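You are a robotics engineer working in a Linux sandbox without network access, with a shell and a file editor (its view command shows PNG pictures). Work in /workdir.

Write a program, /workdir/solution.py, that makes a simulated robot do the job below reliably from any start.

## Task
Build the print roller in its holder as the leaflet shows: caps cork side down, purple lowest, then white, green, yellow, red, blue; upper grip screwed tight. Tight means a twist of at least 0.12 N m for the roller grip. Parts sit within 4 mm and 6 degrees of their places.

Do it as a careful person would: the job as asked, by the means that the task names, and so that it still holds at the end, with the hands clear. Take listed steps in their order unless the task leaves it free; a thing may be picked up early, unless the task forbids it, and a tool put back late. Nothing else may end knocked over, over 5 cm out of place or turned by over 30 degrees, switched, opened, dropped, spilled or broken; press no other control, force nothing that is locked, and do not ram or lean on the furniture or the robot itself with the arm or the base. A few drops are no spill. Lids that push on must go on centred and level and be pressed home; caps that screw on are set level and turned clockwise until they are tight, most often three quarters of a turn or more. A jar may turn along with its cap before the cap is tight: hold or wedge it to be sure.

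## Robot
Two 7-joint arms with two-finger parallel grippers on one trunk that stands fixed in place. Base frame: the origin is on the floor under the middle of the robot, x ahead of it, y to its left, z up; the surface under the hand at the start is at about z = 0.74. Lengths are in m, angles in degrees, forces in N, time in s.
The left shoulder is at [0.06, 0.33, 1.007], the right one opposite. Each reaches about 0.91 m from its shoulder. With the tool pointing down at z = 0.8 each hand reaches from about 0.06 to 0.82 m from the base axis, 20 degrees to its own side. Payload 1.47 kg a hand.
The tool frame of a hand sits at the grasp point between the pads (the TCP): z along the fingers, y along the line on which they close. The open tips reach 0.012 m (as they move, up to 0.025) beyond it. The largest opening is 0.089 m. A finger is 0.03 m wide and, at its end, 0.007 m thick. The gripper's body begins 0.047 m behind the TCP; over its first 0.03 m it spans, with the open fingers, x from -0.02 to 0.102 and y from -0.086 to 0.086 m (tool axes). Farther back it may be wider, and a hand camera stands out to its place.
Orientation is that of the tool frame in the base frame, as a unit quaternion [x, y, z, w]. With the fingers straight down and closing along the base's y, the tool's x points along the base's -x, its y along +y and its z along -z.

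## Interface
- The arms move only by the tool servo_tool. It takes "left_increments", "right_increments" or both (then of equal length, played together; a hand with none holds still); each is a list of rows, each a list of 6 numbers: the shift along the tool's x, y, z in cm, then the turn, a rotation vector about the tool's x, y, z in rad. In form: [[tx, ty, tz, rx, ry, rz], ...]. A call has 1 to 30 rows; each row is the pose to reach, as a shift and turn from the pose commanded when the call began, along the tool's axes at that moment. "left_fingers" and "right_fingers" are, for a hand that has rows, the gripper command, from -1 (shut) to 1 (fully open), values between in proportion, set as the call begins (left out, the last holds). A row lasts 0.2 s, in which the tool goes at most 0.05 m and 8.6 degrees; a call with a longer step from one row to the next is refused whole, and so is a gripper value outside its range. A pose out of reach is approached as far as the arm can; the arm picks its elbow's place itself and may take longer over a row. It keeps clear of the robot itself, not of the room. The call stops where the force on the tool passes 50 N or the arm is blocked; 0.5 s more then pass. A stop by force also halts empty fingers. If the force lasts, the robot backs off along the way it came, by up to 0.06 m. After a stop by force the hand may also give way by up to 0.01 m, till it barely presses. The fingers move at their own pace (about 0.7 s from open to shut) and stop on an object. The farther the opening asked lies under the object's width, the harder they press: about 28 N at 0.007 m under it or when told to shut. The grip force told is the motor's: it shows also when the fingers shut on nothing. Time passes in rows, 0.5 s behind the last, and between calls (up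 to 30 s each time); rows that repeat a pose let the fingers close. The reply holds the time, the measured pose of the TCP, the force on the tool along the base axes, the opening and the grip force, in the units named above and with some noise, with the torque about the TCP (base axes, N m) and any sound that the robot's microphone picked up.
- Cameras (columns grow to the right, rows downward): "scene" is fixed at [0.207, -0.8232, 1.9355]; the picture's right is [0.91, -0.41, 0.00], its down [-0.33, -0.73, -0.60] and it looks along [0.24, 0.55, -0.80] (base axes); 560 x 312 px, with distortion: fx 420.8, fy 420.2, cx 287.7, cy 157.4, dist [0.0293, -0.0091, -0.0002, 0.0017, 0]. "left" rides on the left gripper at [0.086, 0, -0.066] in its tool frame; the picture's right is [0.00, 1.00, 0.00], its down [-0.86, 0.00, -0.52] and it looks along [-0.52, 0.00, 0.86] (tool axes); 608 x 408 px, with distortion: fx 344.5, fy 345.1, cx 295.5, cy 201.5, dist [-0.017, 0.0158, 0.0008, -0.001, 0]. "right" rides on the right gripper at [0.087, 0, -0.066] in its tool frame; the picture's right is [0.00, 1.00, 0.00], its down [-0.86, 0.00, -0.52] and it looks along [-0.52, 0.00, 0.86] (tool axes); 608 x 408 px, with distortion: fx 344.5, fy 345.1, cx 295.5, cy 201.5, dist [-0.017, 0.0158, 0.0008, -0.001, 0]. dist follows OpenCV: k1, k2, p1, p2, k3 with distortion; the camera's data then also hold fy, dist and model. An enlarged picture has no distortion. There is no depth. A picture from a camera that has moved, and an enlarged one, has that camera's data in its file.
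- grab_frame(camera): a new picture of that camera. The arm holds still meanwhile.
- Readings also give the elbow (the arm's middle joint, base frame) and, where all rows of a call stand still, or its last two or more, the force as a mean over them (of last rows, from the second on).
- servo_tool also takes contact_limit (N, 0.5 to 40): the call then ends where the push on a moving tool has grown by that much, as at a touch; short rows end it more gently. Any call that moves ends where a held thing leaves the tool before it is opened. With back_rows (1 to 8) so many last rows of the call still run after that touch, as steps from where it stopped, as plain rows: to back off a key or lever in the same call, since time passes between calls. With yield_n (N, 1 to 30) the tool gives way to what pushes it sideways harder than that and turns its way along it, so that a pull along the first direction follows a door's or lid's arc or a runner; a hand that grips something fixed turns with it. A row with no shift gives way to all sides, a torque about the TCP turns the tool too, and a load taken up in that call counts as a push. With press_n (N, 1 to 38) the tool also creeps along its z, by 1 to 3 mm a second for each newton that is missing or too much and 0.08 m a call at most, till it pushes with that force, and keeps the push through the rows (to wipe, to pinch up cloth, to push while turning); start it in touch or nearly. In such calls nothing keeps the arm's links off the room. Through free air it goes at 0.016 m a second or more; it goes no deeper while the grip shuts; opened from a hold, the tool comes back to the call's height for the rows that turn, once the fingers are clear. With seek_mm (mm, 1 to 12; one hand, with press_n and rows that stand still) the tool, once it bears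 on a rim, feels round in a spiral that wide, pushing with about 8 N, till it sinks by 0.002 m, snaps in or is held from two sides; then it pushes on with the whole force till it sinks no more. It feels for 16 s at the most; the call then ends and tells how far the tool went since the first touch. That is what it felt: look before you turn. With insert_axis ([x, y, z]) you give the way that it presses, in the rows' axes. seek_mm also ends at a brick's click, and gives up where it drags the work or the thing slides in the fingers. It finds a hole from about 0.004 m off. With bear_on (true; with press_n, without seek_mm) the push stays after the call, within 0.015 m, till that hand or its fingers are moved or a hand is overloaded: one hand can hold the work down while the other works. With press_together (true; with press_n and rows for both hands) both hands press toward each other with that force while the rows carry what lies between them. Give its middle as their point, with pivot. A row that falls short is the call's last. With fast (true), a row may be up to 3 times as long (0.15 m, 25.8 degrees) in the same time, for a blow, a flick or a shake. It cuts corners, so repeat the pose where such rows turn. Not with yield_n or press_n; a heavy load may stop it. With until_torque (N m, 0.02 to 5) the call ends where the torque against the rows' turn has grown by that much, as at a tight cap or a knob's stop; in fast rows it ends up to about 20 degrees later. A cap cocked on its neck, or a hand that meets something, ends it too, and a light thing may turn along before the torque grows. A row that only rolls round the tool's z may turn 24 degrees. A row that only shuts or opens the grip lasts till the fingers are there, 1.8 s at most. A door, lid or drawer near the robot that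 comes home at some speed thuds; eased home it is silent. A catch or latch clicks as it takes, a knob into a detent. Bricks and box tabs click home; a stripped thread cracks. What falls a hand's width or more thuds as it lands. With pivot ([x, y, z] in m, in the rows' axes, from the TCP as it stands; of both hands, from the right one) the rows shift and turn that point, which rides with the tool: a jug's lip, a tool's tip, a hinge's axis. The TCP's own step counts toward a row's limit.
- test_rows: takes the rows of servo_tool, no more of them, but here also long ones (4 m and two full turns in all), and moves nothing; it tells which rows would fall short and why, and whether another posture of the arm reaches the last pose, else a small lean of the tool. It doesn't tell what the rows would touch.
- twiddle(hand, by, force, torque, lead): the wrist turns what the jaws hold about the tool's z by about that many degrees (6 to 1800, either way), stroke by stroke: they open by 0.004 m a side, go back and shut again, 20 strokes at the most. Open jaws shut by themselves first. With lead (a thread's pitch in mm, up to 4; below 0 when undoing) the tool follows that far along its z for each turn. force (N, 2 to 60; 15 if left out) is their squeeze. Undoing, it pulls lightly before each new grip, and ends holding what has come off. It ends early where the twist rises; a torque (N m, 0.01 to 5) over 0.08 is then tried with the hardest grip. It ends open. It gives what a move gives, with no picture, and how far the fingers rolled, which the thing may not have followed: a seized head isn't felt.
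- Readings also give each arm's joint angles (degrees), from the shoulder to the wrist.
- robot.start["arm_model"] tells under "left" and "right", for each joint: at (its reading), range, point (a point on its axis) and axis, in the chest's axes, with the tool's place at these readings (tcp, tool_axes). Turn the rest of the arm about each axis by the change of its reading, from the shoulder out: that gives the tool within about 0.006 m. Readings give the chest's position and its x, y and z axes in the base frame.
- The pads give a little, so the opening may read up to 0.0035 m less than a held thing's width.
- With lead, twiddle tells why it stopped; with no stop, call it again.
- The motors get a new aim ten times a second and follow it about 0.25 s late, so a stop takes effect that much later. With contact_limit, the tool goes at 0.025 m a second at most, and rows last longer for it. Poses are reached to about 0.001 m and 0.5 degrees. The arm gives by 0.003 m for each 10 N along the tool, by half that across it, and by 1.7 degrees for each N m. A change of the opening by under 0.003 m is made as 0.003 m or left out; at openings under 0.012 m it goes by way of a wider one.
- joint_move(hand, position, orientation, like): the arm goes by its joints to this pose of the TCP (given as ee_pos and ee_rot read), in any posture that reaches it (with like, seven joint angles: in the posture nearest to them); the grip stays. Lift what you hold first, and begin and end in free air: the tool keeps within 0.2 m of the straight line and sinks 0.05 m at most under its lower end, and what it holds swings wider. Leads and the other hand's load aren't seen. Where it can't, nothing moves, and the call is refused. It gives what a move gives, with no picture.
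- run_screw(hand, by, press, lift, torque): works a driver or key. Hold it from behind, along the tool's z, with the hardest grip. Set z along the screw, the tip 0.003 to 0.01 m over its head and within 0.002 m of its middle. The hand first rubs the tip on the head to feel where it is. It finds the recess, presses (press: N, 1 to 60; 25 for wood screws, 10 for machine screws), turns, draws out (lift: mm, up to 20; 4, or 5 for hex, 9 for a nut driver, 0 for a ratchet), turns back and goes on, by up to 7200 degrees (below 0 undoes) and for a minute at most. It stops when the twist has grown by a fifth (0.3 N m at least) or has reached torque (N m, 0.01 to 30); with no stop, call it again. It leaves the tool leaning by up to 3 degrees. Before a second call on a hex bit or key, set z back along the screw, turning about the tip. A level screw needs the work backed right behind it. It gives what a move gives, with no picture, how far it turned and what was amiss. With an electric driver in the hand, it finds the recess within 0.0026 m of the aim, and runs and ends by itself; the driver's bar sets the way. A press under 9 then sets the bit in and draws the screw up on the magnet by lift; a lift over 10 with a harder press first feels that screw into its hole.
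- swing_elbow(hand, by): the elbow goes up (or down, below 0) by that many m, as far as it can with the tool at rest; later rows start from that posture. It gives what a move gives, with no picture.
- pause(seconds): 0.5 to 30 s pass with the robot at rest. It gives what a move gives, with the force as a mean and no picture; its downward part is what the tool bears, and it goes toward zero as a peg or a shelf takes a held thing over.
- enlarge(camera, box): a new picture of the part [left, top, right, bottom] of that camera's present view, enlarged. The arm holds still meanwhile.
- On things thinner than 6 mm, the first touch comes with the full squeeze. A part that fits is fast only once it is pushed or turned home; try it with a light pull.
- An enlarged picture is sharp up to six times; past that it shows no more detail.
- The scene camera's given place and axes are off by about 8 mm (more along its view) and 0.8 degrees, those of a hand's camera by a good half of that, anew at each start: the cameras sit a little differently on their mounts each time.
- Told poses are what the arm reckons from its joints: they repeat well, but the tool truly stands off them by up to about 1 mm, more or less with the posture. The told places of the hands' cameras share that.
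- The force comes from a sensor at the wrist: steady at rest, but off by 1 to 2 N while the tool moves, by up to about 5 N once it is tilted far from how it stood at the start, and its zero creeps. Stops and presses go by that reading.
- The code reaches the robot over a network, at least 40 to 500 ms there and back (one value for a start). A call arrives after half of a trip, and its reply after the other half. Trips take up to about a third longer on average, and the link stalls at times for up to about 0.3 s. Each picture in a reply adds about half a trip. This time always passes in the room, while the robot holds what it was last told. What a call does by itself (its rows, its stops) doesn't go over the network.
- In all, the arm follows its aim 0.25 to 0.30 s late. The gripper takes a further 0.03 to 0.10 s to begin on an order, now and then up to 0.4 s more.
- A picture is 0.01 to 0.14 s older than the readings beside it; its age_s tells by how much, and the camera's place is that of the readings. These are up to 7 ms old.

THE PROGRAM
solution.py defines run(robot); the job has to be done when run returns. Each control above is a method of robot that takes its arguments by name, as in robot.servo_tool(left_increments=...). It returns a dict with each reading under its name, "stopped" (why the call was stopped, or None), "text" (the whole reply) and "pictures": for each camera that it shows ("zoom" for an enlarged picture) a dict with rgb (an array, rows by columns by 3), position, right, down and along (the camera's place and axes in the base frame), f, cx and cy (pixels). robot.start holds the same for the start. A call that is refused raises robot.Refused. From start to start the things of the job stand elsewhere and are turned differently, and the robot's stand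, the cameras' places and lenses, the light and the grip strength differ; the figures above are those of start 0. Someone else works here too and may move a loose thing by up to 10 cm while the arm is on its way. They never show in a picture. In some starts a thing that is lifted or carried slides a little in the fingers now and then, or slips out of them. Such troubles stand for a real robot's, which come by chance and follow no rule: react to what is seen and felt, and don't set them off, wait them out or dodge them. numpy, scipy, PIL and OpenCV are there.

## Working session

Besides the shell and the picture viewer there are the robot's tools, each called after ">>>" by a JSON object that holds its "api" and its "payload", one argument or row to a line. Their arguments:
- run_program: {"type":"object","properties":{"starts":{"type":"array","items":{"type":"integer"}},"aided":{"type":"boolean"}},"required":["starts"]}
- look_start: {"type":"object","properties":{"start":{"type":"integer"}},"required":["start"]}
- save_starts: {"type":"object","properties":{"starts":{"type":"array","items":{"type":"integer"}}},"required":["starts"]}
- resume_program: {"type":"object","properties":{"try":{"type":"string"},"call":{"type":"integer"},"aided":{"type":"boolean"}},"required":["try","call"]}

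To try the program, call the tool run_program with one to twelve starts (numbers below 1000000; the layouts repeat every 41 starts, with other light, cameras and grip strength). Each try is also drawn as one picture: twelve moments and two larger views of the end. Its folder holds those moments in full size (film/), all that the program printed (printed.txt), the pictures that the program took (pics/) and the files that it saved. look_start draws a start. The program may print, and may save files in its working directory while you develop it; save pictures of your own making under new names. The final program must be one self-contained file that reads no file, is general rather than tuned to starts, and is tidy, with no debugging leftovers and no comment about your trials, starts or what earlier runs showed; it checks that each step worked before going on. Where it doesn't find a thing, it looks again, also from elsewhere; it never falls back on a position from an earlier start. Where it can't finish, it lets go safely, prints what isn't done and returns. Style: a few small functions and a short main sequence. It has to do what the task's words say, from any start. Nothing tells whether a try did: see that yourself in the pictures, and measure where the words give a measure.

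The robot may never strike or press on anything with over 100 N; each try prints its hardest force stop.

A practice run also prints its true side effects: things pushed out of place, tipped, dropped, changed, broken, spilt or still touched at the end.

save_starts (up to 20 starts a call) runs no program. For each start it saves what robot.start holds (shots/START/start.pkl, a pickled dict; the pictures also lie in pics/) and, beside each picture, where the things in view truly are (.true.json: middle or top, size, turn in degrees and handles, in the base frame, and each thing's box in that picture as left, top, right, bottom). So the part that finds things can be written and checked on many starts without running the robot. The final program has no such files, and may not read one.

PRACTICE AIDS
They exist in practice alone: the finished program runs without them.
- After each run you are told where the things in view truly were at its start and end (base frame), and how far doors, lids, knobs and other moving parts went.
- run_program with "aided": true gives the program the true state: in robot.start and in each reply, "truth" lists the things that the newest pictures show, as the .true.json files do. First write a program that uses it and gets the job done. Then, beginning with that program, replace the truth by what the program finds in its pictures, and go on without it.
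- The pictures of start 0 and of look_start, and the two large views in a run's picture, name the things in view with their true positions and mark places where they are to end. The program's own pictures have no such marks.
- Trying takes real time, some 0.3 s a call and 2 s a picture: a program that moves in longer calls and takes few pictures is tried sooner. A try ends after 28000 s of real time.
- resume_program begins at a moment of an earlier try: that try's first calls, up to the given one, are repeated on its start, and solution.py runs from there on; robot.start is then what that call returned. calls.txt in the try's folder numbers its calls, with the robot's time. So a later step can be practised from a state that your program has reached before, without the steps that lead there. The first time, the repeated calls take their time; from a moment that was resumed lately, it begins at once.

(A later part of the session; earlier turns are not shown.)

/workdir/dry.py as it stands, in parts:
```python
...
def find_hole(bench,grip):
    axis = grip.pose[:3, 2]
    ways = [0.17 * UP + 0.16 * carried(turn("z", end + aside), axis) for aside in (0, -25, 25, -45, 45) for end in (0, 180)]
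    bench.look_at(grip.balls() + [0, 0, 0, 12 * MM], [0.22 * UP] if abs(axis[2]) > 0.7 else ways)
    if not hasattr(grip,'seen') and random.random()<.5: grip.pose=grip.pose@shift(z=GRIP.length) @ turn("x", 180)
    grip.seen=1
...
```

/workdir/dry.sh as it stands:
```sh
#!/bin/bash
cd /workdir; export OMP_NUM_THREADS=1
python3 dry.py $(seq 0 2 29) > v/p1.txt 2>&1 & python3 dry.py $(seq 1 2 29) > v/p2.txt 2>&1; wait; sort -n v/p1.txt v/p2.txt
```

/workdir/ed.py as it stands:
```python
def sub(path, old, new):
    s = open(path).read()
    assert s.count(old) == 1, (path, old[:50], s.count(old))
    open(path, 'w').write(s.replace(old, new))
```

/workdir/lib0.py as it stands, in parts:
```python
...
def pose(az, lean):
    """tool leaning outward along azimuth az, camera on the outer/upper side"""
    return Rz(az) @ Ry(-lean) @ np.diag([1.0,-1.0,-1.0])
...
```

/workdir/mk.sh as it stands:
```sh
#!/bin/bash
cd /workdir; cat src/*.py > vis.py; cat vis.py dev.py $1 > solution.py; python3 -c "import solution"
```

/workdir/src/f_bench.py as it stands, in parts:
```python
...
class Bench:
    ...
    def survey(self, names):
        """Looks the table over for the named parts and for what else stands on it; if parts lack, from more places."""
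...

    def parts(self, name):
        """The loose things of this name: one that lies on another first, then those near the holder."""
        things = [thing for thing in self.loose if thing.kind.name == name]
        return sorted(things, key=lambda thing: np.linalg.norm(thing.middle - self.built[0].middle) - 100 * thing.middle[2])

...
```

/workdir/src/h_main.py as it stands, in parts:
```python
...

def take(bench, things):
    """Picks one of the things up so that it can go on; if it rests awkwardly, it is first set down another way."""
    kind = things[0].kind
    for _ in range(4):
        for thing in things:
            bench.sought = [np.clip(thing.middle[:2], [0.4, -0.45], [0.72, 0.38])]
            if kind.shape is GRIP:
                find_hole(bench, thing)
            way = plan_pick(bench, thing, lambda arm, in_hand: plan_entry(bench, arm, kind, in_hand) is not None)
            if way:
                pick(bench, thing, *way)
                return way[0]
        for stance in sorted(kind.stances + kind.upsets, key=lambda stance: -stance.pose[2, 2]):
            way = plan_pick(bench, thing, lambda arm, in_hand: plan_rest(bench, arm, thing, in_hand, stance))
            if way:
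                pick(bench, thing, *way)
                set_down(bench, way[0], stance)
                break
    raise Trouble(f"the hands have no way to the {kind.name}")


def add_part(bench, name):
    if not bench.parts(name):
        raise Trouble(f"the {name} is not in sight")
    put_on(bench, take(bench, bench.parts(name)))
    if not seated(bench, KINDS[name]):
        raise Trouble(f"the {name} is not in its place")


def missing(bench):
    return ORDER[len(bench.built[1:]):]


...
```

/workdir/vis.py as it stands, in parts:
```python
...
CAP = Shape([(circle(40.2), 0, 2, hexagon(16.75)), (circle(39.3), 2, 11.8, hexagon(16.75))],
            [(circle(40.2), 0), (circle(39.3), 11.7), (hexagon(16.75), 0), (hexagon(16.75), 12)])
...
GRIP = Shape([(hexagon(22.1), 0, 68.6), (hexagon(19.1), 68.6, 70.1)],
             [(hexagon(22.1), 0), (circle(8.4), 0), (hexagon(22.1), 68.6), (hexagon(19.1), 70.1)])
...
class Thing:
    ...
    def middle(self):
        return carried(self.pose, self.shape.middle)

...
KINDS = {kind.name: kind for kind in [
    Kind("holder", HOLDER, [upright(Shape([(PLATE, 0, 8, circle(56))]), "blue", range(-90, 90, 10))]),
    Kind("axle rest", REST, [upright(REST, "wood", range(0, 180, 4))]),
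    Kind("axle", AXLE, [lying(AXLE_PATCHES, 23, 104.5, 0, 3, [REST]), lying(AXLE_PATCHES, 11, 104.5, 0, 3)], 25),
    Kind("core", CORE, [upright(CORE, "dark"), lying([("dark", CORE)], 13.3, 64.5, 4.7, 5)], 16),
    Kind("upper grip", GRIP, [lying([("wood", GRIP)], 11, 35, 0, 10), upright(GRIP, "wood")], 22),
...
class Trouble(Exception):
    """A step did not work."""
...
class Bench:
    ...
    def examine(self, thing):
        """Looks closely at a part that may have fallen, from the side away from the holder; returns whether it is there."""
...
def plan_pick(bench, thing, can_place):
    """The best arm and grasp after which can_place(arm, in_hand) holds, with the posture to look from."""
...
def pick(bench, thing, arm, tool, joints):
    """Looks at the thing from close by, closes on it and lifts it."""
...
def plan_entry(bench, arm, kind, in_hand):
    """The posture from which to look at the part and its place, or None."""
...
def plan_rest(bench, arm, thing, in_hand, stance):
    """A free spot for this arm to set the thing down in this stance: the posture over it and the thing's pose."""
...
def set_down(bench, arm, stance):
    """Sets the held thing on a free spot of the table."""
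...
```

```bash
cd /workdir && cat > e1.py <<'EOF'
from ed import sub
sub('src/h_main.py', '''def take(bench, things):
    """Picks one of the things up so that it can go on; if it rests awkwardly, it is first set down another way."""
    kind = things[0].kind
    for _ in range(4):
        for thing in things:
            bench.sought = [np.clip(thing.middle[:2], [0.4, -0.45], [0.72, 0.38])]
            if kind.shape is GRIP:
                find_hole(bench, thing)
            way = plan_pick(bench, thing, lambda arm, in_hand: plan_entry(bench, arm, kind, in_hand) is not None)
            if way:
                pick(bench, thing, *way)
                return way[0]
        for stance in sorted(kind.stances + kind.upsets, key=lambda stance: -stance.pose[2, 2]):
            way = plan_pick(bench, thing, lambda arm, in_hand: plan_rest(bench, arm, thing, in_hand, stance))
            if way:
                pick(bench, thing, *way)
                set_down(bench, way[0], stance)
                break
    raise Trouble(f"the hands have no way to the {kind.name}")
''', '''def reset(bench, thing):
    """Picks a thing up and sets it on a free spot, as upright as the hands can."""
    for stance in sorted(thing.kind.stances + thing.kind.upsets, key=lambda stance: -stance.pose[2, 2]):
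        way = plan_pick(bench, thing, lambda arm, in_hand: plan_rest(bench, arm, thing, in_hand, stance))
        if way:
            pick(bench, thing, *way)
            return set_down(bench, way[0], stance)
    raise Trouble(f"the hands have no way to the {thing.kind.name}")


def take(bench, things):
    """Picks one of the things up so that it can go on; if it rests awkwardly, it is first set down another way."""
    kind = things[0].kind
    for _ in range(4):
        for thing in things:
            bench.seek(thing)
            if kind.shape is GRIP:
                find_hole(bench, thing)
            way = plan_pick(bench, thing, lambda arm, in_hand: plan_entry(bench, arm, kind, in_hand) is not None)
            if way:
                pick(bench, thing, *way)
                return way[0]
        reset(bench, things[0])
    raise Trouble(f"the {kind.name} cannot be held so that it goes on")


def right_cap(bench, cap):
    """Turns a fallen cap cork side down; only then does its colour show well, so the table is looked over again."""
    for _ in range(4):
        if cap.pose[2, 2] < 0.7:
            bench.seek(cap)
            reset(bench, cap)
    bench.survey(missing(bench))
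    if any(other.pose[2, 2] < 0.7 for other in bench.parts(cap.kind.name)):
        raise Trouble(f"the {cap.kind.name} does not lie cork side down")
''')
sub('src/h_main.py', '''    if not bench.parts(name):
        raise Trouble(f"the {name} is not in sight")
    put_on''', '''    if KINDS[name].shape is CAP and any(cap.pose[2, 2] < 0.7 for cap in bench.parts(name)):
        right_cap(bench, *bench.parts(name))
    if not bench.parts(name):
        raise Trouble(f"the {name} is not in sight")
    put_on''')
sub('src/f_bench.py', '''    def parts(self, name):''', '''    def seek(self, thing):
        """Makes later surveys also look from right over this thing."""
        self.sought = [np.clip(thing.middle[:2], [0.4, -0.45], [0.72, 0.38])]

    def parts(self, name):''')
EOF
python3 e1.py; cat ed.py; cat dry.py
```

```text
def sub(path, old, new):
    s = open(path).read()
    assert s.count(old) == 1, (path, old[:50], s.count(old))
    open(path, 'w').write(s.replace(old, new))
# kinematic dry run of the whole job: true poses instead of pictures
import vis, pickle, sys, time, types, random
from vis import *
from tplan3 import world, hold
np.set_printoptions(precision=0,suppress=True,linewidth=200)
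def scatter(w,n):
    rng=np.random.default_rng(n); hx,hy=w.built[0].pose[:2,3]
    for t in w.loose:
        if t.shape in (AXLE,REST,BOTTLE_CAP): continue
        for _ in range(50):
            c=shift(*t.middle); a=rng.uniform(0,6.28); r=rng.uniform(0,0.1)
            new=Thing(t.kind,shift(r*np.cos(a),r*np.sin(a))@c@turn('z',rng.uniform(0,360))@inverse(c)@t.pose)
            pts=new.balls()[:,:3]
            if min(o.distance(pts).min() for o in w.loose+w.built if o is not t)>t.shape.radius+0.025 and pts[:,0].min()>0.33 and pts[:,1].max()<w.wall-0.07 and (pts[:,0].max()<hx+0.16 or (pts[:,1].min()>hy+0.24 and pts[:,0].max()<0.9)):
                t.pose=new.pose; break
class Fake:
    class Refused(Exception): pass
    def __init__(s,n):
        s.start=pickle.load(open(f'shots/{n%30}/start.pkl','rb')); s.w=world(n%30,*hold(n%30)); n>=30 and scatter(s.w,n); s.n=0; s.notes=[]
        s.ch={k:Chain(s.start,k) for k in('left','right')}; s.q={k:np.array(s.start[k+'_joint angles'])*DEG for k in s.ch}
        s.aim={k:s.ch[k].forward(s.q[k])[0] for k in s.ch}; s.op={k:0.089 for k in s.ch}
    def reply(s,stopped=None):
        s.n+=1; r=dict(stopped=stopped)
        for k in s.ch:
            p=s.ch[k].forward(s.q[k])[0]
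            r.update({k+'_ee_pos':p[:3,3],k+'_ee_rot':Rotation.from_matrix(p[:3,:3]).as_quat(),k+'_joint angles':s.q[k]/DEG,k+'_opening':s.op[k],k+'_ft_force':np.zeros(3),k+'_moment':np.zeros(3)})
        return r
    def pause(s,seconds): return s.reply()
    def twiddle(s,**k): return s.reply('twist')
    def joint_move(s,hand,position,orientation,like):
        s.q[hand]=np.array(like)*DEG; s.aim[hand]=s.ch[hand].forward(s.q[hand])[0]; return s.reply()
    def servo_tool(s,**kw):
        for k in s.ch:
            if k+'_fingers' in kw:
                w=(kw[k+'_fingers']+1)/2*0.089; s.op[k]=w+0.009 if w<s.op[k]-0.02 and w<0.035 else w
            A=s.aim[k]
            for row in kw.get(k+'_increments',[]):
                T=A@nudge(np.array(row)/[100,100,100,1,1,1]); q=s.ch[k].solve(T,s.q[k])
                if q is None: s.notes.append('short:'+sys._getframe(3).f_code.co_name)
                else: s.q[k]=q
                s.aim[k]=T
        return s.reply('torque' if 'until_torque' in kw else None)
dummy=types.SimpleNamespace(screens=[])
Arm.look=lambda s,*a,**k: types.SimpleNamespace(screens=[])
def cal(bench,arm):
    next(bench.views_from(arm,SURVEY)); h=arm.robot.w.built[0]; top=carried(h.pose,HOLDER.length*UP); n=0
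    for aside, lean in ((-45, 12), (45, 12), (35, 50), (0, 31), (-35, 50)):
        tool = leaning(heading(top - arm.chain.shoulder) + aside, lean)
        eye = top - (tool @ CAMERA)[:3, :3] @ [0, -0.03, 0.26]
        joints = bench.posture(arm, [shift(*eye - (tool @ CAMERA)[:3, 3]) @ tool])
        if joints is not None: bench.travel(arm,joints); n+=1
    if n<4: arm.robot.notes.append(f'cal {n}')
    bench.built=[h]
vis.calibrate=cal
def survey(b,names):
    w=b.arms[0].robot.w
    for places in (SURVEY+b.sought,WIDER_SURVEY):
        n=sum(1 for a in b.arms for v in b.views_from(a,places))
        if n<len(places): b.arms[0].robot.notes.append(f'views {n}/{len(places)}')
        b.floor,b.foot,b.wall=TABLE,w.foot,min(w.wall,0.68); b.loose=w.loose=[t for t in w.loose if t.middle[2]<0.81]
    for name in set(names):
        for k in range(names.count(name)-sum(t.kind.name==name for t in b.loose)):
            b.loose.append(Thing(KINDS[name],shift(0.44,-0.42+0.07*k,TABLE)@KINDS[name].stances[0].pose))
Bench.survey=survey
vis.fit_resting=lambda v,shape,pose,*a:(pose,1.0)
def see_held(arm,view): arm.held.pose=arm.pose@arm.in_hand; return True
vis.see_held=see_held; vis.see_base=lambda *a:None
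def rise_of(bench,part):
    ways = [turn("z", aside)[:3, :3] @ [-0.14, 0, 0.2] for aside in (0, -35, 35)]
    bench.look_at(part.balls(high=min(part.shape.length, 0.08)) + [0, 0, 0, 12 * MM], ways); 
    return 0.001 if sys._getframe(2).f_code.co_name!='take_stock' else None
vis.rise_of=rise_of
def find_hole(bench,grip):
    axis = grip.pose[:3, 2]
    ways = [0.17 * UP + 0.16 * carried(turn("z", end + aside), axis) for aside in (0, -25, 25, -45, 45) for end in (0, 180)]
    bench.look_at(grip.balls() + [0, 0, 0, 12 * MM], [0.22 * UP] if abs(axis[2]) > 0.7 else ways)
    if not hasattr(grip,'seen') and random.random()<.5: grip.pose=grip.pose@shift(z=GRIP.length) @ turn("x", 180)
    grip.seen=1
vis.find_hole=find_hole
def where():
    b=sys._getframe(2).f_locals.get('bench'); return f' @{missing(b)[:1]} {np.array(b.sought)*1000}'
def weigh(a): a.k=getattr(a,'k',0)+1; return a.k
Arm.weigh=weigh
_pass=Bench.passable
import collections; USED=collections.Counter()
def passable(b,arm,route,drift):
    r=_pass(b,arm,route,drift)
    if r and sys._getframe(2).f_code.co_name=='travel': USED[drift]+=1
    return r
Bench.passable=passable
if __name__=='__main__':
  for n in map(int,sys.argv[1:]):
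    USED.clear(); r=Fake(n); out=[]; vis.print=lambda s:(out.append(s[:70]+where()),); t=time.time(); run(r)
    print(n,r.n,round(time.time()-t),sorted(set(r.notes)),[o for o in out[:1] if 'is built' not in o],dict(USED),'OK' if 'is built' in out[-1] else 'FAIL',flush=True)
```

```bash
cd /workdir && cat > e2.py <<'EOF'
from ed import sub
sub('src/h_main.py', '''    for _ in range(4):
        if cap.pose[2, 2] < 0.7:
            bench.seek(cap)
            reset(bench, cap)
    bench.survey(missing(bench))
''', '''    for _ in range(4):
        bench.seek(cap)
        if cap.pose[2, 2] < 0.7 and bench.examine(cap):
            reset(bench, cap)
    bench.survey(missing(bench))
''')
EOF
python3 e2.py; ./mk.sh && time ./dry.sh
```

```text
0 327 9 [] [] {0.02: 4, 0.04: 87} OK
1 335 10 [] [] {0.02: 4, 0.04: 89} OK
2 347 11 [] [] {0.02: 3, 0.04: 91} OK
3 328 9 [] [] {0.02: 3, 0.04: 89} OK
4 339 10 [] [] {0.02: 5, 0.04: 88} OK
5 327 7 ['short:let_go'] [] {0.02: 3, 0.04: 92} OK
6 332 11 [] [] {0.02: 4, 0.04: 90, 0: 1} OK
7 328 9 [] [] {0.02: 3, 0.04: 89} OK
8 326 8 [] [] {0.02: 3, 0.04: 91} OK
9 326 8 [] [] {0.02: 3, 0.04: 89} OK
10 346 13 [] [] {0.02: 3, 0.04: 92, 0: 1} OK
11 345 13 [] [] {0.02: 5, 0.04: 91} OK
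12 334 10 [] [] {0.02: 3, 0.04: 92} OK
13 328 10 [] [] {0.02: 3, 0.04: 89} OK
14 324 9 ['views 7/8'] [] {0.02: 9, 0.04: 80, 0: 2} OK
15 329 8 [] [] {0.02: 4, 0.04: 86, 0: 1} OK
16 327 10 [] [] {0.02: 4, 0.04: 90, 0: 1} OK
17 332 10 [] [] {0.02: 6, 0.04: 89} OK
18 330 8 [] [] {0.02: 3, 0.04: 92} OK
19 321 9 [] [] {0.02: 4, 0.04: 87, 0: 1} OK
20 335 9 [] [] {0.02: 5, 0.04: 90} OK
21 329 10 [] [] {0.02: 3, 0.04: 91, 0: 1} OK
22 349 10 [] [] {0.02: 5, 0.04: 91} OK
23 321 9 [] [] {0.02: 3, 0.04: 89, 0: 1} OK
24 342 9 [] [] {0.02: 3, 0.04: 93} OK
25 321 8 [] [] {0.02: 4, 0.04: 88} OK
26 331 10 [] [] {0.02: 4, 0.04: 90, 0: 1} OK
27 329 12 [] [] {0.02: 3, 0.04: 91, 0: 1} OK
28 327 9 [] [] {0.02: 5, 0.04: 88} OK
29 320 7 ['short:let_go'] [] {0.02: 3, 0.04: 90} OK
real	2m24.947s
user	4m43.056s
sys	0m0.149s
```

>>> {"api": "run_program", "payload": {
  "starts": [0,1,2,3,4,5,6,29]
}}

```text
start 0: the program ran to its end; ended at 915 s after 455 calls; force stops 0; side effects: none; picture: runs/039_start0/film.png
truly, at the start (base frame, m): roller axle middle [0.689, 0.174, 0.763], turned -172.0 degrees; roller core middle [0.74, -0.429, 0.804], turned -24.0 degrees; violet print cap middle [0.608, -0.146, 0.746], turned 178.0 degrees; cork ring middle [0.585, -0.209, 0.744], turned -7.0 degrees; white print cap middle [0.528, 0.395, 0.746], turned -57.0 degrees; cork ring middle [0.702, 0.414, 0.744], turned 147.0 degrees; green print cap middle [0.711, -0.215, 0.746], turned 104.0 degrees; cork ring middle [0.801, -0.308, 0.744], turned 147.0 degrees; yellow print cap middle [0.514, 0.152, 0.746], turned -117.0 degrees; cork ring middle [0.48, 0.249, 0.744], turned 12.0 degrees; red print cap middle [0.68, 0.29, 0.746], turned 93.0 degrees; cork ring middle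 [0.807, -0.41, 0.744], turned -110.0 degrees; blue print cap middle [0.537, -0.362, 0.746], turned 179.0 degrees; end disc middle [0.751, -0.023, 0.744], turned -7.0 degrees; roller grip middle [0.614, -0.44, 0.751], turned -76.0 degrees; axle rest middle [0.669, 0.171, 0.749], turned -82.0 degrees
truly, at the end (base frame, m): roller axle middle [0.639, 0.005, 0.853], turned -34.0 degrees; roller core middle [0.639, 0.005, 0.882], turned -32.0 degrees; violet print cap middle [0.639, 0.005, 0.832], turned -152.0 degrees; white print cap middle [0.639, 0.005, 0.852], turned -92.0 degrees; cork ring middle [0.639, 0.005, 0.901], turned 119.0 degrees; green print cap middle [0.639, 0.005, 0.871], turned 88.0 degrees; yellow print cap middle [0.639, 0.005, 0.891], turned -153.0 degrees; cork ring middle [0.639, 0.004, 0.862], turned -24.0 degrees; red print cap middle [0.639, 0.005, 0.911], turned 87.0 degrees; blue print cap middle [0.639, 0.005, 0.931], turned -153.0 degrees; end disc middle [0.639, 0.004, 0.941], turned -33.0 degrees; roller grip middle [0.639, 0.005, 0.982], turned -112.0 degrees
[178] Setback: the cork ring is not in the fingers.
[454] The roller is built and its upper grip is tight.

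start 1: the program ran to its end; ended at 952 s after 444 calls; force stops 0; side effects: none; picture: runs/039_start1/film.png
truly, at the start (base frame, m): roller axle middle [0.621, 0.208, 0.763], turned -176.0 degrees; roller core middle [0.508, -0.223, 0.804], turned 17.0 degrees; violet print cap middle [0.489, -0.372, 0.746], turned 13.0 degrees; cork ring middle [0.708, 0.017, 0.744], turned 104.0 degrees; white print cap middle [0.565, 0.29, 0.746], turned -165.0 degrees; cork ring middle [0.754, 0.389, 0.744], turned 171.0 degrees; green print cap middle [0.734, -0.197, 0.746], turned -101.0 degrees; cork ring middle [0.743, -0.114, 0.744], turned 143.0 degrees; yellow print cap middle [0.498, 0.127, 0.746], turned 134.0 degrees; cork ring middle [0.737, 0.283, 0.744], turned 42.0 degrees; red print cap middle [0.691, 0.099, 0.746], turned -165.0 degrees; cork ring middle [0.61, -0.092, 0.744], turned 49.0 degrees; blue print cap middle [0.523, -0.043, 0.746], turned -113.0 degrees; end disc middle [0.646, 0.393, 0.744], turned 13.0 degrees; roller grip middle [0.647, -0.169, 0.751], turned -27.0 degrees; axle rest middle [0.601, 0.207, 0.749], turned -86.0 degrees
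truly, at the end (base frame, m): roller axle middle [0.589, 0.055, 0.853], turned -34.0 degrees; roller core middle [0.589, 0.056, 0.882], turned 86.0 degrees; violet print cap middle [0.589, 0.056, 0.832], turned 26.0 degrees; cork ring middle [0.589, 0.056, 0.842], turned 107.0 degrees; white print cap middle [0.589, 0.056, 0.852], turned 145.0 degrees; cork ring middle [0.589, 0.055, 0.921], turned 150.0 degrees; green print cap middle [0.588, 0.056, 0.871], turned -94.0 degrees; cork ring middle [0.588, 0.056, 0.881], turned 167.0 degrees; yellow print cap middle [0.589, 0.056, 0.891], turned 147.0 degrees; cork ring middle [0.589, 0.056, 0.901], turned 3.0 degrees; red print cap middle [0.589, 0.056, 0.911], turned -94.0 degrees; cork ring middle [0.589, 0.055, 0.862], turned 73.0 degrees; blue print cap middle [0.589, 0.056, 0.931], turned -94.0 degrees; end disc middle [0.588, 0.056, 0.941], turned -35.0 degrees; roller grip middle [0.589, 0.055, 0.982], turned -114.0 degrees
[441] The roller is built and its upper grip is tight.

start 2: the program ran to its end; ended at 817 s after 433 calls; force stops 0; side effects: none; picture: runs/039_start2/film.png
truly, at the start (base frame, m): roller axle middle [0.695, 0.264, 0.763], turned -161.0 degrees; roller core middle [0.642, -0.072, 0.804], turned -36.0 degrees; violet print cap middle [0.788, -0.152, 0.746], turned -120.0 degrees; cork ring middle [0.685, 0.013, 0.744], turned 27.0 degrees; white print cap middle [0.897, 0.491, 0.746], turned 9.0 degrees; cork ring middle [0.438, 0.184, 0.744], turned -40.0 degrees; green print cap middle [0.661, -0.211, 0.746], turned -150.0 degrees; cork ring middle [0.555, -0.008, 0.744], turned -143.0 degrees; yellow print cap middle [0.77, 0.37, 0.746], turned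 118.0 degrees; cork ring middle [0.443, 0.305, 0.744], turned 131.0 degrees; red print cap middle [0.487, 0.065, 0.746], turned -138.0 degrees; cork ring middle [0.739, -0.232, 0.744], turned 59.0 degrees; blue print cap middle [0.765, 0.051, 0.746], turned 28.0 degrees; end disc middle [0.625, 0.4, 0.744], turned -115.0 degrees; roller grip middle [0.762, 0.154, 0.751], turned -70.0 degrees; violet bottle cap middle [0.581, -0.484, 0.746], turned -21.0 degrees
truly, at the end (base frame, m): roller axle middle [0.639, 0.105, 0.853], turned -34.0 degrees; roller core middle [0.639, 0.105, 0.882], turned -33.0 degrees; violet print cap middle [0.639, 0.105, 0.832], turned -93.0 degrees; cork ring middle [0.64, 0.105, 0.842], turned -1.0 degrees; white print cap middle [0.639, 0.105, 0.852], turned -34.0 degrees; cork ring middle [0.639, 0.105, 0.881], turned -53.0 degrees; green print cap middle [0.639, 0.105, 0.871], turned -154.0 degrees; cork ring middle [0.639, 0.105, 0.862], turned -149.0 degrees; yellow print cap middle [0.639, 0.105, 0.891], turned 86.0 degrees; cork ring middle [0.64, 0.105, 0.901], turned 99.0 degrees; red print cap middle [0.639, 0.106, 0.911], turned -153.0 degrees; cork ring middle [0.639, 0.106, 0.921], turned 83.0 degrees; blue print cap middle [0.639, 0.106, 0.931], turned 26.0 degrees; end disc middle [0.639, 0.106, 0.941], turned -153.0 degrees; roller grip middle [0.639, 0.105, 0.982], turned -173.0 degrees
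[433] The roller is built and its upper grip is tight.

start 3: the program ran to its end; ended at 964 s after 442 calls; force stops 0; side effects: none; picture: runs/039_start3/film.png
truly, at the start (base frame, m): roller axle middle [0.565, 0.143, 0.763], turned -169.0 degrees; roller core middle [0.635, -0.456, 0.804], turned -96.0 degrees; violet print cap middle [0.582, -0.191, 0.746], turned -120.0 degrees; cork ring middle [0.751, 0.011, 0.744], turned 23.0 degrees; white print cap middle [0.773, 0.289, 0.746], turned 31.0 degrees; cork ring middle [0.624, 0.289, 0.744], turned -159.0 degrees; green print cap middle [0.499, -0.169, 0.746], turned 95.0 degrees; cork ring middle [0.638, -0.39, 0.744], turned 99.0 degrees; yellow print cap middle [0.493, 0.01, 0.746], turned -131.0 degrees; cork ring middle [0.462, 0.279, 0.744], turned -24.0 degrees; red print cap middle [0.698, 0.241, 0.746], turned -130.0 degrees; cork ring middle [0.71, -0.119, 0.744], turned 29.0 degrees; blue print cap middle [0.66, 0.046, 0.746], turned 15.0 degrees; end disc middle [0.87, 0.284, 0.744], turned 143.0 degrees; roller grip middle [0.518, -0.288, 0.751], turned -122.0 degrees; axle rest middle [0.545, 0.139, 0.749], turned -79.0 degrees
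truly, at the end (base frame, m): roller axle middle [0.589, -0.045, 0.853], turned -34.0 degrees; roller core middle [0.589, -0.045, 0.882], turned -93.0 degrees; violet print cap middle [0.589, -0.045, 0.832], turned -93.0 degrees; cork ring middle [0.589, -0.045, 0.862], turned 11.0 degrees; white print cap middle [0.589, -0.045, 0.852], turned -34.0 degrees; cork ring middle [0.589, -0.045, 0.881], turned 166.0 degrees; green print cap middle [0.589, -0.045, 0.871], turned 87.0 degrees; cork ring middle [0.589, -0.045, 0.921], turned 117.0 degrees; yellow print cap middle [0.589, -0.045, 0.891], turned -154.0 degrees; cork ring middle [0.589, -0.045, 0.901], turned -54.0 degrees; red print cap middle [0.589, -0.045, 0.911], turned -153.0 degrees; cork ring middle [0.589, -0.045, 0.842], turned 39.0 degrees; blue print cap middle [0.589, -0.045, 0.931], turned 28.0 degrees; end disc middle [0.589, -0.045, 0.941], turned 88.0 degrees; roller grip middle [0.589, -0.045, 0.982], turned -134.0 degrees
[437] The roller is built and its upper grip is tight.

start 4: the program ran to its end; ended at 937 s after 442 calls; force stops 0; side effects: none; picture: runs/039_start4/film.png
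truly, at the start (base frame, m): roller axle middle [0.687, 0.164, 0.763], turned -179.0 degrees; roller core middle [0.594, -0.357, 0.804], turned 35.0 degrees; violet print cap middle [0.758, -0.325, 0.746], turned 13.0 degrees; cork ring middle [0.652, -0.207, 0.744], turned 145.0 degrees; white print cap middle [0.743, 0.002, 0.746], turned 78.0 degrees; cork ring middle [0.808, 0.355, 0.744], turned 112.0 degrees; green print cap middle [0.458, 0.013, 0.746], turned -167.0 degrees; cork ring middle [0.685, -0.094, 0.744], turned -161.0 degrees; yellow print cap middle [0.712, 0.235, 0.746], turned 13.0 degrees; cork ring middle [0.506, 0.237, 0.744], turned -26.0 degrees; red print cap middle [0.737, 0.092, 0.746], turned 136.0 degrees; cork ring middle [0.568, 0.1, 0.744], turned -62.0 degrees; blue print cap middle [0.543, -0.02, 0.746], turned 15.0 degrees; end disc middle [0.708, 0.32, 0.744], turned 140.0 degrees; roller grip middle [0.592, -0.273, 0.751], turned -85.0 degrees; axle rest middle [0.667, 0.164, 0.749], turned -89.0 degrees
truly, at the end (base frame, m): roller axle middle [0.639, 0.005, 0.853], turned -34.0 degrees; roller core middle [0.639, 0.005, 0.882], turned 86.0 degrees; violet print cap middle [0.639, 0.005, 0.832], turned 26.0 degrees; white print cap middle [0.639, 0.004, 0.852], turned 26.0 degrees; green print cap middle [0.639, 0.005, 0.871], turned -154.0 degrees; cork ring middle [0.64, 0.005, 0.842], turned -160.0 degrees; yellow print cap middle [0.639, 0.005, 0.891], turned -35.0 degrees; cork ring middle [0.64, 0.005, 0.901], turned -42.0 degrees; red print cap middle [0.639, 0.004, 0.911], turned 146.0 degrees; cork ring middle [0.64, 0.004, 0.862], turned -87.0 degrees; blue print cap middle [0.639, 0.005, 0.931], turned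 28.0 degrees; end disc middle [0.639, 0.005, 0.941], turned 85.0 degrees; roller grip middle [0.639, 0.005, 0.982], turned -114.0 degrees
solution.py:1487: RuntimeWarning: invalid value encountered in arccos
  def _tl(t): return f'az {facing(t):.0f} lean {np.degrees(np.arccos(-t[2, 2])) * np.sign(t[2, 0]):.0f}'
[440] The roller is built and its upper grip is tight.

start 5: the program ran to its end; ended at 840 s after 438 calls; force stops 0; side effects: none; picture: runs/039_start5/film.png
truly, at the start (base frame, m): roller axle middle [0.61, 0.193, 0.763], turned 175.0 degrees; roller core middle [0.75, 0.054, 0.804], turned 167.0 degrees; violet print cap middle [0.657, -0.274, 0.746], turned -55.0 degrees; cork ring middle [0.747, -0.334, 0.744], turned 52.0 degrees; white print cap middle [0.717, 0.127, 0.746], turned -87.0 degrees; cork ring middle [0.857, 0.31, 0.744], turned 73.0 degrees; green print cap middle [0.497, -0.066, 0.746], turned -74.0 degrees; cork ring middle [0.639, -0.363, 0.744], turned 105.0 degrees; yellow print cap middle [0.459, 0.102, 0.746], turned 104.0 degrees; cork ring middle [0.46, 0.199, 0.744], turned 33.0 degrees; red print cap middle [0.466, 0.317, 0.746], turned -94.0 degrees; cork ring middle [0.571, -0.079, 0.744], turned -21.0 degrees; blue print cap middle [0.739, -0.021, 0.746], turned -49.0 degrees; end disc middle [0.684, 0.459, 0.744], turned -92.0 degrees; roller grip middle [0.536, -0.17, 0.751], turned 174.0 degrees; axle rest middle [0.591, 0.195, 0.749], turned -95.0 degrees
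truly, at the end (base frame, m): roller axle middle [0.589, 0.055, 0.853], turned -34.0 degrees; roller core middle [0.589, 0.056, 0.882], turned -154.0 degrees; violet print cap middle [0.589, 0.056, 0.832], turned -34.0 degrees; white print cap middle [0.589, 0.056, 0.852], turned -94.0 degrees; green print cap middle [0.589, 0.056, 0.872], turned -94.0 degrees; yellow print cap middle [0.589, 0.056, 0.891], turned 85.0 degrees; cork ring middle [0.589, 0.056, 0.862], turned 21.0 degrees; red print cap middle [0.589, 0.056, 0.911], turned -155.0 degrees; cork ring middle [0.589, 0.056, 0.842], turned -16.0 degrees; blue print cap middle [0.589, 0.056, 0.931], turned -33.0 degrees; end disc middle [0.589, 0.056, 0.941], turned -155.0 degrees; roller grip middle [0.589, 0.055, 0.982], turned -114.0 degrees
[434] The roller is built and its upper grip is tight.

start 6: the program ran to its end; ended at 916 s after 425 calls; force stops 0; side effects: none; picture: runs/039_start6/film.png
truly, at the start (base frame, m): roller axle middle [0.618, 0.215, 0.763], turned -174.0 degrees; roller core middle [0.461, 0.13, 0.804], turned -89.0 degrees; violet print cap middle [0.697, -0.054, 0.746], turned 21.0 degrees; cork ring middle [0.468, 0.2, 0.744], turned -171.0 degrees; white print cap middle [0.42, 0.303, 0.746], turned 60.0 degrees; cork ring middle [0.725, 0.13, 0.744], turned -86.0 degrees; green print cap middle [0.684, -0.188, 0.746], turned -106.0 degrees; cork ring middle [0.63, -0.302, 0.744], turned 114.0 degrees; yellow print cap middle [0.462, 0.011, 0.746], turned -144.0 degrees; cork ring middle [0.703, 0.038, 0.744], turned 1.0 degrees; red print cap middle [0.737, 0.327, 0.746], turned -44.0 degrees; cork ring middle [0.724, -0.126, 0.744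], turned -157.0 degrees; blue print cap middle [0.725, -0.298, 0.746], turned -123.0 degrees; end disc middle [0.658, 0.118, 0.744], turned -105.0 degrees; roller grip middle [0.513, -0.071, 0.751], turned -90.0 degrees; axle rest middle [0.599, 0.213, 0.749], turned -84.0 degrees
truly, at the end (base frame, m): roller axle middle [0.589, 0.055, 0.853], turned 26.0 degrees; roller core middle [0.589, 0.055, 0.882], turned -92.0 degrees; violet print cap middle [0.589, 0.055, 0.832], turned 28.0 degrees; cork ring middle [0.589, 0.055, 0.881], turned 176.0 degrees; white print cap middle [0.589, 0.055, 0.852], turned 28.0 degrees; cork ring middle [0.589, 0.055, 0.862], turned -103.0 degrees; green print cap middle [0.589, 0.055, 0.871], turned -92.0 degrees; cork ring middle [0.589, 0.055, 0.921], turned 148.0 degrees; yellow print cap middle [0.589, 0.055, 0.891], turned -151.0 degrees; cork ring middle [0.589, 0.055, 0.842], turned -11.0 degrees; red print cap middle [0.589, 0.055, 0.911], turned -92.0 degrees; cork ring middle [0.589, 0.055, 0.901], turned -127.0 degrees; blue print cap middle [0.589, 0.055, 0.931], turned -93.0 degrees; end disc middle [0.589, 0.055, 0.941], turned -92.0 degrees; roller grip middle [0.589, 0.055, 0.982], turned 126.0 degrees
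[423] The roller is built and its upper grip is tight.

start 29: the program ran to its end; ended at 1043 s after 447 calls; force stops 0; side effects: none; picture: runs/039_start29/film.png
truly, at the start (base frame, m): roller axle middle [0.625, 0.217, 0.763], turned -176.0 degrees; roller core middle [0.696, -0.054, 0.804], turned 22.0 degrees; violet print cap middle [0.676, -0.197, 0.746], turned 140.0 degrees; cork ring middle [0.601, -0.192, 0.744], turned -4.0 degrees; white print cap middle [0.736, 0.345, 0.746], turned 145.0 degrees; cork ring middle [0.491, 0.122, 0.744], turned -22.0 degrees; green print cap middle [0.493, -0.008, 0.746], turned 97.0 degrees; cork ring middle [0.729, 0.032, 0.744], turned -97.0 degrees; yellow print cap middle [0.548, 0.499, 0.746], turned 157.0 degrees; cork ring middle [0.687, 0.411, 0.744], turned -166.0 degrees; red print cap middle [0.414, 0.167, 0.746], turned -149.0 degrees; cork ring middle [0.505, -0.34, 0.744], turned -101.0 degrees; blue print cap middle [0.512, -0.229, 0.746], turned -91.0 degrees; end disc middle [0.691, 0.521, 0.744], turned 84.0 degrees; roller grip middle [0.689, -0.381, 0.751], turned 13.0 degrees; axle rest middle [0.605, 0.216, 0.749], turned -86.0 degrees
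truly, at the end (base frame, m): roller axle middle [0.589, 0.055, 0.853], turned -34.0 degrees; roller core middle [0.589, 0.055, 0.882], turned 27.0 degrees; violet print cap middle [0.589, 0.055, 0.832], turned 147.0 degrees; white print cap middle [0.589, 0.055, 0.852], turned 87.0 degrees; cork ring middle [0.59, 0.055, 0.842], turned -28.0 degrees; green print cap middle [0.589, 0.055, 0.871], turned 86.0 degrees; cork ring middle [0.59, 0.055, 0.862], turned -94.0 degrees; yellow print cap middle [0.59, 0.055, 0.891], turned 85.0 degrees; cork ring middle [0.59, 0.055, 0.901], turned 164.0 degrees; red print cap middle [0.589, 0.055, 0.911], turned -154.0 degrees; blue print cap middle [0.589, 0.055, 0.931], turned -94.0 degrees; end disc middle [0.589, 0.055, 0.941], turned 26.0 degrees; roller grip middle [0.589, 0.055, 0.982], turned -114.0 degrees
[441] The roller is built and its upper grip is tight.
```

```bash
cd /workdir; for s in 0 1 2 3 4 5 6 29; do echo "== $s"; grep -E "rock|Setback|RAISED|False|examine|set_down|screw|weigh|tighten|\! " runs/039_start$s/trace.txt | cut -c1-170; grep -E "^   fit" runs/039_start$s/trace.txt | awk '{print $2, $5}' | sort -k1,1 -k2,2n | awk '!s[$1]++' | tr '\n' ' '; echo; grep rise_of runs/039_start$s/trace.txt | grep -v fit | sed -E "s/.*\('([a-z]+)[a-z ]*', (np.float64\()?([-0-9.None]+).*/\1:\3/" | tr '\n' ' '; echo; done
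```

```text
== 0
pick [171-178] RAISED Trouble('the cork ring is not in the fingers')
Setback: the cork ring is not in the fingers.
   fit examine #202 share 0.99 [ 0.2 -0.1  0.3 -0.1 -0.   0.3]
Bench.examine [199-202] t=370 cpu=2.3 ('cork ring', np.True_, array([543.1, 210.1, 744.3]), 0, np.float64(0.97))
   fit examine #205 share 0.99 [ 0.   0.3  0.3  0.   0.1 -0. ]
Bench.examine [202-205] t=380 cpu=2.3 ('cork ring', np.True_, array([ 801.3, -307.3,  744.2]), 0, np.float64(0.87))
   fit examine #208 share 1.00 [-0.3  0.   0.4 -0.1  0.   0.1]
Bench.examine [205-208] t=388 cpu=2.2 ('cork ring', np.True_, array([702.2, 412.5, 744.3]), 0, np.float64(0.8))
   fit examine #211 share 0.99 [-0.1 -0.   0.3  0.   0.1 -0.1]
Bench.examine [208-211] t=395 cpu=2.4 ('cork ring', np.True_, array([ 807.8, -409.3,  744.3]), 0, np.float64(0.72))
  ! 399 servo_tool stopped in row 8 (right hand): the force on the tool changed by as much as was asked; the  []
set_down [393-401] t=732 cpu=0.3 [520.  -60.  775.1]
Arm.weigh [419-420] t=761 cpu=0.0 0.1
Arm.weigh [423-424] t=769 cpu=0.0 1.3
screw [425-427] t=800 cpu=0.1 (False, array([639.1,   4.6, 988. ]), np.float64(-26.7))
screw [437-439] t=866 cpu=0.1 (False, array([637.3,   4.9, 986.6]), np.float64(-26.8))
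  ! 440 twiddle the twist at the wrist rose to the torque asked for []
screw [439-441] t=894 cpu=0.1 (True, array([637.8,   4.5, 985.5]), np.float64(4.0))
  ! 443 servo_tool stopped in row 3 (left hand): the torque grew by the amount asked; the commanded pose is n []
tighten [433-448] t=904 cpu=0.7 
examine 0.99 find_hole 0.00 pick 0.74 rise_of 0.14 see_base 0.47 see_held 0.52 
axle:1.3 core:-1.2 purple:-0.4 cork:1.1 white:-0.4 cork:None cork:0.2 green:-0.8 cork:0.5 yellow:-0.8 cork:0.3 red:-1.6 cork:0.3 blue:-1.1 end:-0.3 upper:3.4 upper:0.6 
== 1
  ! 72 servo_tool stopped in row 5 (left hand): the force on the tool changed by as much as was asked; the c []
Arm.rock [72-73] t=171 cpu=0.0 
  ! 75 servo_tool stopped in row 6 (left hand): the force on the tool changed by as much as was asked; the c []
  ! 100 servo_tool stopped in row 12 (right hand): the force on the tool changed by as much as was asked; the []
Arm.rock [100-101] t=221 cpu=0.0 
  ! 388 servo_tool stopped in row 8 (right hand): the force on the tool changed by as much as was asked; the  []
set_down [382-390] t=769 cpu=0.6 [460.    0.  775.1]
Arm.weigh [407-408] t=801 cpu=0.0 -0.4
Arm.weigh [411-412] t=809 cpu=0.0 0.6
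screw [413-415] t=840 cpu=0.1 (False, array([591.4,  53.5, 988.7]), np.float64(-29.500000000000004))
screw [424-426] t=902 cpu=0.1 (False, array([589.5,  55.1, 984. ]), np.float64(-28.2))
  ! 427 twiddle the twist at the wrist rose to the torque asked for []
screw [426-428] t=930 cpu=0.1 (True, array([589.7,  55. , 984.5]), np.float64(-6.0))
  ! 430 servo_tool stopped in row 5 (left hand): the torque grew by the amount asked; the commanded pose is n []
tighten [421-435] t=940 cpu=0.6 
find_hole 0.00 pick 0.72 rise_of 0.22 see_base 0.49 see_held 0.46 
axle:1.0 core:-0.3 purple:-0.4 cork:0.6 white:-0.6 cork:0.6 green:-0.7 cork:0.9 yellow:-1.0 cork:0.1 red:-1.4 cork:-0.0 blue:-0.3 end:-0.6 upper:3.2 upper:0.3 
== 2
  ! 74 servo_tool stopped in row 6 (left hand): the force on the tool changed by as much as was asked; the c []
Arm.rock [74-75] t=142 cpu=0.0 
  ! 96 servo_tool stopped in row 12 (right hand): the force on the tool changed by as much as was asked; the []
Arm.rock [96-97] t=179 cpu=0.0 
  ! 360 servo_tool stopped in row 8 (left hand): the force on the tool changed by as much as was asked; the c []
set_down [354-362] t=609 cpu=0.2 [580. 360. 751.]
  ! 381 servo_tool stopped in row 6 (left hand): the force on the tool changed by as much as was asked; the c []
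set_down [375-383] t=649 cpu=0.4 [580.  360.  775.1]
Arm.weigh [400-401] t=674 cpu=0.0 -0.1
Arm.weigh [404-405] t=680 cpu=0.0 1.9
  ! 406 servo_tool stopped in row 5 (left hand): the force on the tool changed by as much as was asked; the c []
screw [406-408] t=714 cpu=0.1 (False, array([640.5, 105.8, 988.7]), np.float64(22.0))
screw [416-418] t=771 cpu=0.1 (False, array([639.8, 105.8, 986.7]), np.float64(-35.3))
  ! 419 twiddle the twist at the wrist rose to the torque asked for []
screw [418-420] t=799 cpu=0.1 (True, array([640.2, 105.6, 985.1]), np.float64(-4.2))
  ! 422 servo_tool stopped in row 3 (left hand): the torque grew by the amount asked; the commanded pose is n []
tighten [413-427] t=808 cpu=0.6 
find_hole 0.00 pick 0.77 rise_of 0.22 see_base 0.50 see_held 0.46 
axle:1.0 core:-0.0 purple:-0.7 cork:0.5 white:-0.7 cork:0.4 green:-1.4 cork:0.4 yellow:-1.0 cork:-0.2 red:-1.5 cork:0.9 blue:-0.6 end:-0.9 upper:3.6 upper:0.4 
== 3
  ! 96 servo_tool stopped in row 12 (right hand): the force on the tool changed by as much as was asked; the []
Arm.rock [96-97] t=208 cpu=0.0 
  ! 379 servo_tool stopped in row 8 (right hand): the force on the tool changed by as much as was asked; the  []
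set_down [371-381] t=779 cpu=0.3 [ 580.  -300.   775.1]
Arm.weigh [404-405] t=815 cpu=0.0 -0.0
Arm.weigh [408-409] t=823 cpu=0.0 1.1
screw [410-412] t=855 cpu=0.1 (False, array([589.2, -42.8, 988.6]), np.float64(-8.9))
screw [421-423] t=918 cpu=0.1 (False, array([588.9, -44.4, 986.8]), np.float64(-9.5))
  ! 424 twiddle the twist at the wrist rose to the torque asked for []
screw [423-425] t=944 cpu=0.1 (True, array([588.9, -44.3, 985.5]), np.float64(26.0))
  ! 427 servo_tool stopped in row 3 (right hand): the torque grew by the amount asked; the commanded pose is  []
tighten [417-431] t=952 cpu=0.6 
find_hole 0.00 pick 0.79 rise_of 0.24 see_base 0.63 see_held 0.52 
axle:1.4 core:-0.2 purple:-0.9 cork:0.5 white:-0.9 cork:-0.4 green:-0.8 cork:0.7 yellow:-0.7 cork:0.0 red:-1.3 cork:0.8 blue:-1.1 end:-0.5 upper:3.9 upper:0.6 
== 4
  ! 88 servo_tool stopped in row 12 (right hand): the force on the tool changed by as much as was asked; the []
Arm.rock [88-89] t=187 cpu=0.0 
  ! 377 servo_tool stopped in row 7 (right hand): the force on the tool changed by as much as was asked; the  []
set_down [369-379] t=738 cpu=0.3 [520.  -60.  775.1]
Arm.weigh [405-406] t=778 cpu=0.0 0.4
Arm.weigh [409-410] t=786 cpu=0.0 1.9
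  ! 411 servo_tool stopped in row 5 (left hand): the force on the tool changed by as much as was asked; the c []
screw [411-413] t=818 cpu=0.1 (False, array([641.5,   3.3, 987.5]), np.float64(-28.1))
screw [423-425] t=887 cpu=0.2 (False, array([639.9,   4.5, 985.9]), np.float64(-27.3))
  ! 426 twiddle the twist at the wrist rose to the torque asked for []
screw [425-427] t=915 cpu=0.1 (True, array([640. ,   3.9, 985.3]), np.float64(-5.7))
  ! 429 servo_tool stopped in row 4 (left hand): the torque grew by the amount asked; the commanded pose is n []
tighten [419-434] t=926 cpu=0.7 
find_hole 0.00 pick 0.75 rise_of 0.23 see_base 0.60 see_held 0.54 
axle:1.3 core:-0.3 purple:0.1 cork:0.5 white:0.2 cork:0.2 green:-1.0 cork:1.1 yellow:-1.7 cork:-0.5 red:-1.9 cork:-0.2 blue:0.2 end:-1.0 upper:2.9 upper:-0.3 
== 5
  ! 101 servo_tool stopped in row 12 (left hand): the force on the tool changed by as much as was asked; the  []
Arm.rock [101-102] t=192 cpu=0.0 
  ! 194 servo_tool stopped in row 16 (left hand): the force on the tool changed by as much as was asked; the  []
  ! 380 servo_tool stopped in row 8 (right hand): the force on the tool changed by as much as was asked; the  []
set_down [372-382] t=667 cpu=0.3 [ 460. -120.  775.]
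Arm.weigh [400-401] t=698 cpu=0.0 0.3
Arm.weigh [404-405] t=705 cpu=0.0 1.4
  ! 406 servo_tool stopped in row 5 (left hand): the force on the tool changed by as much as was asked; the c []
screw [406-408] t=735 cpu=0.1 (False, array([588.4,  54.9, 988.6]), np.float64(-29.000000000000004))
screw [417-419] t=794 cpu=0.1 (False, array([587.3,  55.2, 985.1]), np.float64(-29.000000000000004))
  ! 420 twiddle the twist at the wrist rose to the torque asked for []
screw [419-421] t=822 cpu=0.1 (True, array([587.4,  54.9, 985. ]), np.float64(2.2))
  ! 423 servo_tool stopped in row 3 (left hand): the torque grew by the amount asked; the commanded pose is n []
tighten [414-428] t=830 cpu=0.6 
find_hole 0.00 pick 0.68 rise_of 0.17 see_base 0.49 see_held 0.51 
axle:1.8 core:-1.1 purple:-0.1 cork:1.2 white:-0.3 cork:0.3 green:-1.4 cork:0.8 yellow:-0.7 cork:0.8 red:-1.2 cork:1.3 blue:0.2 end:-0.0 upper:2.7 upper:-0.4 
== 6
  ! 97 servo_tool stopped in row 12 (left hand): the force on the tool changed by as much as was asked; the  []
Arm.rock [97-98] t=199 cpu=0.0 
  ! 362 servo_tool stopped in row 7 (left hand): the force on the tool changed by as much as was asked; the c []
set_down [356-364] t=731 cpu=0.7 [580.  300.  775.1]
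Arm.weigh [389-390] t=766 cpu=0.0 0.5
Arm.weigh [393-394] t=774 cpu=0.0 2.2
  ! 395 servo_tool stopped in row 5 (left hand): the force on the tool changed by as much as was asked; the c []
screw [395-397] t=806 cpu=0.1 (False, array([590.4,  54.2, 988.3]), np.float64(-29.6))
screw [406-408] t=868 cpu=0.1 (False, array([589.2,  54.5, 986.7]), np.float64(-28.0))
  ! 409 twiddle the twist at the wrist rose to the torque asked for []
screw [408-410] t=896 cpu=0.1 (True, array([589.2,  54.7, 986.4]), np.float64(2.0))
  ! 412 servo_tool stopped in row 3 (left hand): the torque grew by the amount asked; the commanded pose is n []
tighten [403-417] t=905 cpu=0.6 
find_hole 0.00 pick 0.80 rise_of 0.27 see_base 0.54 see_held 0.54 
axle:1.4 core:-0.9 purple:-1.4 cork:-0.5 white:-0.3 cork:0.1 green:-1.8 cork:0.8 yellow:-0.7 cork:0.1 red:-0.9 cork:0.3 blue:-0.4 end:-0.1 upper:3.7 upper:0.1 
== 29
  ! 90 servo_tool stopped in row 12 (right hand): the force on the tool changed by as much as was asked; the []
Arm.rock [90-91] t=218 cpu=0.0 
  ! 364 servo_tool stopped in row 8 (right hand): the force on the tool changed by as much as was asked; the  []
set_down [360-366] t=785 cpu=0.2 [ 460. -120.  751.]
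  ! 388 servo_tool stopped in row 8 (right hand): the force on the tool changed by as much as was asked; the  []
set_down [382-390] t=855 cpu=0.5 [460.    0.  775.1]
Arm.weigh [407-408] t=889 cpu=0.0 -0.7
Arm.weigh [411-412] t=897 cpu=0.0 1.1
screw [413-415] t=929 cpu=0.1 (False, array([588.9,  55.5, 988.9]), np.float64(-29.699999999999996))
screw [424-426] t=992 cpu=0.2 (False, array([588.6,  56.1, 985.1]), np.float64(-29.300000000000004))
  ! 427 twiddle the twist at the wrist rose to the torque asked for []
screw [426-428] t=1020 cpu=0.1 (True, array([588.8,  56.2, 985.3]), np.float64(1.4))
  ! 430 servo_tool stopped in row 3 (left hand): the torque grew by the amount asked; the commanded pose is n []
tighten [421-435] t=1031 cpu=0.6 
find_hole 0.00 pick 0.84 rise_of 0.26 see_base 0.47 see_held 0.54 
axle:1.3 core:-0.3 purple:-0.5 cork:0.0 white:-0.7 cork:0.5 green:-1.1 cork:0.8 yellow:-1.1 cork:-0.1 red:-1.7 cork:0.7 blue:-0.4 end:-0.7 upper:3.5 upper:0.1 grep: warning: stray \ before !
grep: warning: stray \ before !
grep: warning: stray \ before !
grep: warning: stray \ before !
grep: warning: stray \ before !
grep: warning: stray \ before !
grep: warning: stray \ before !
grep: warning: stray \ before !
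```

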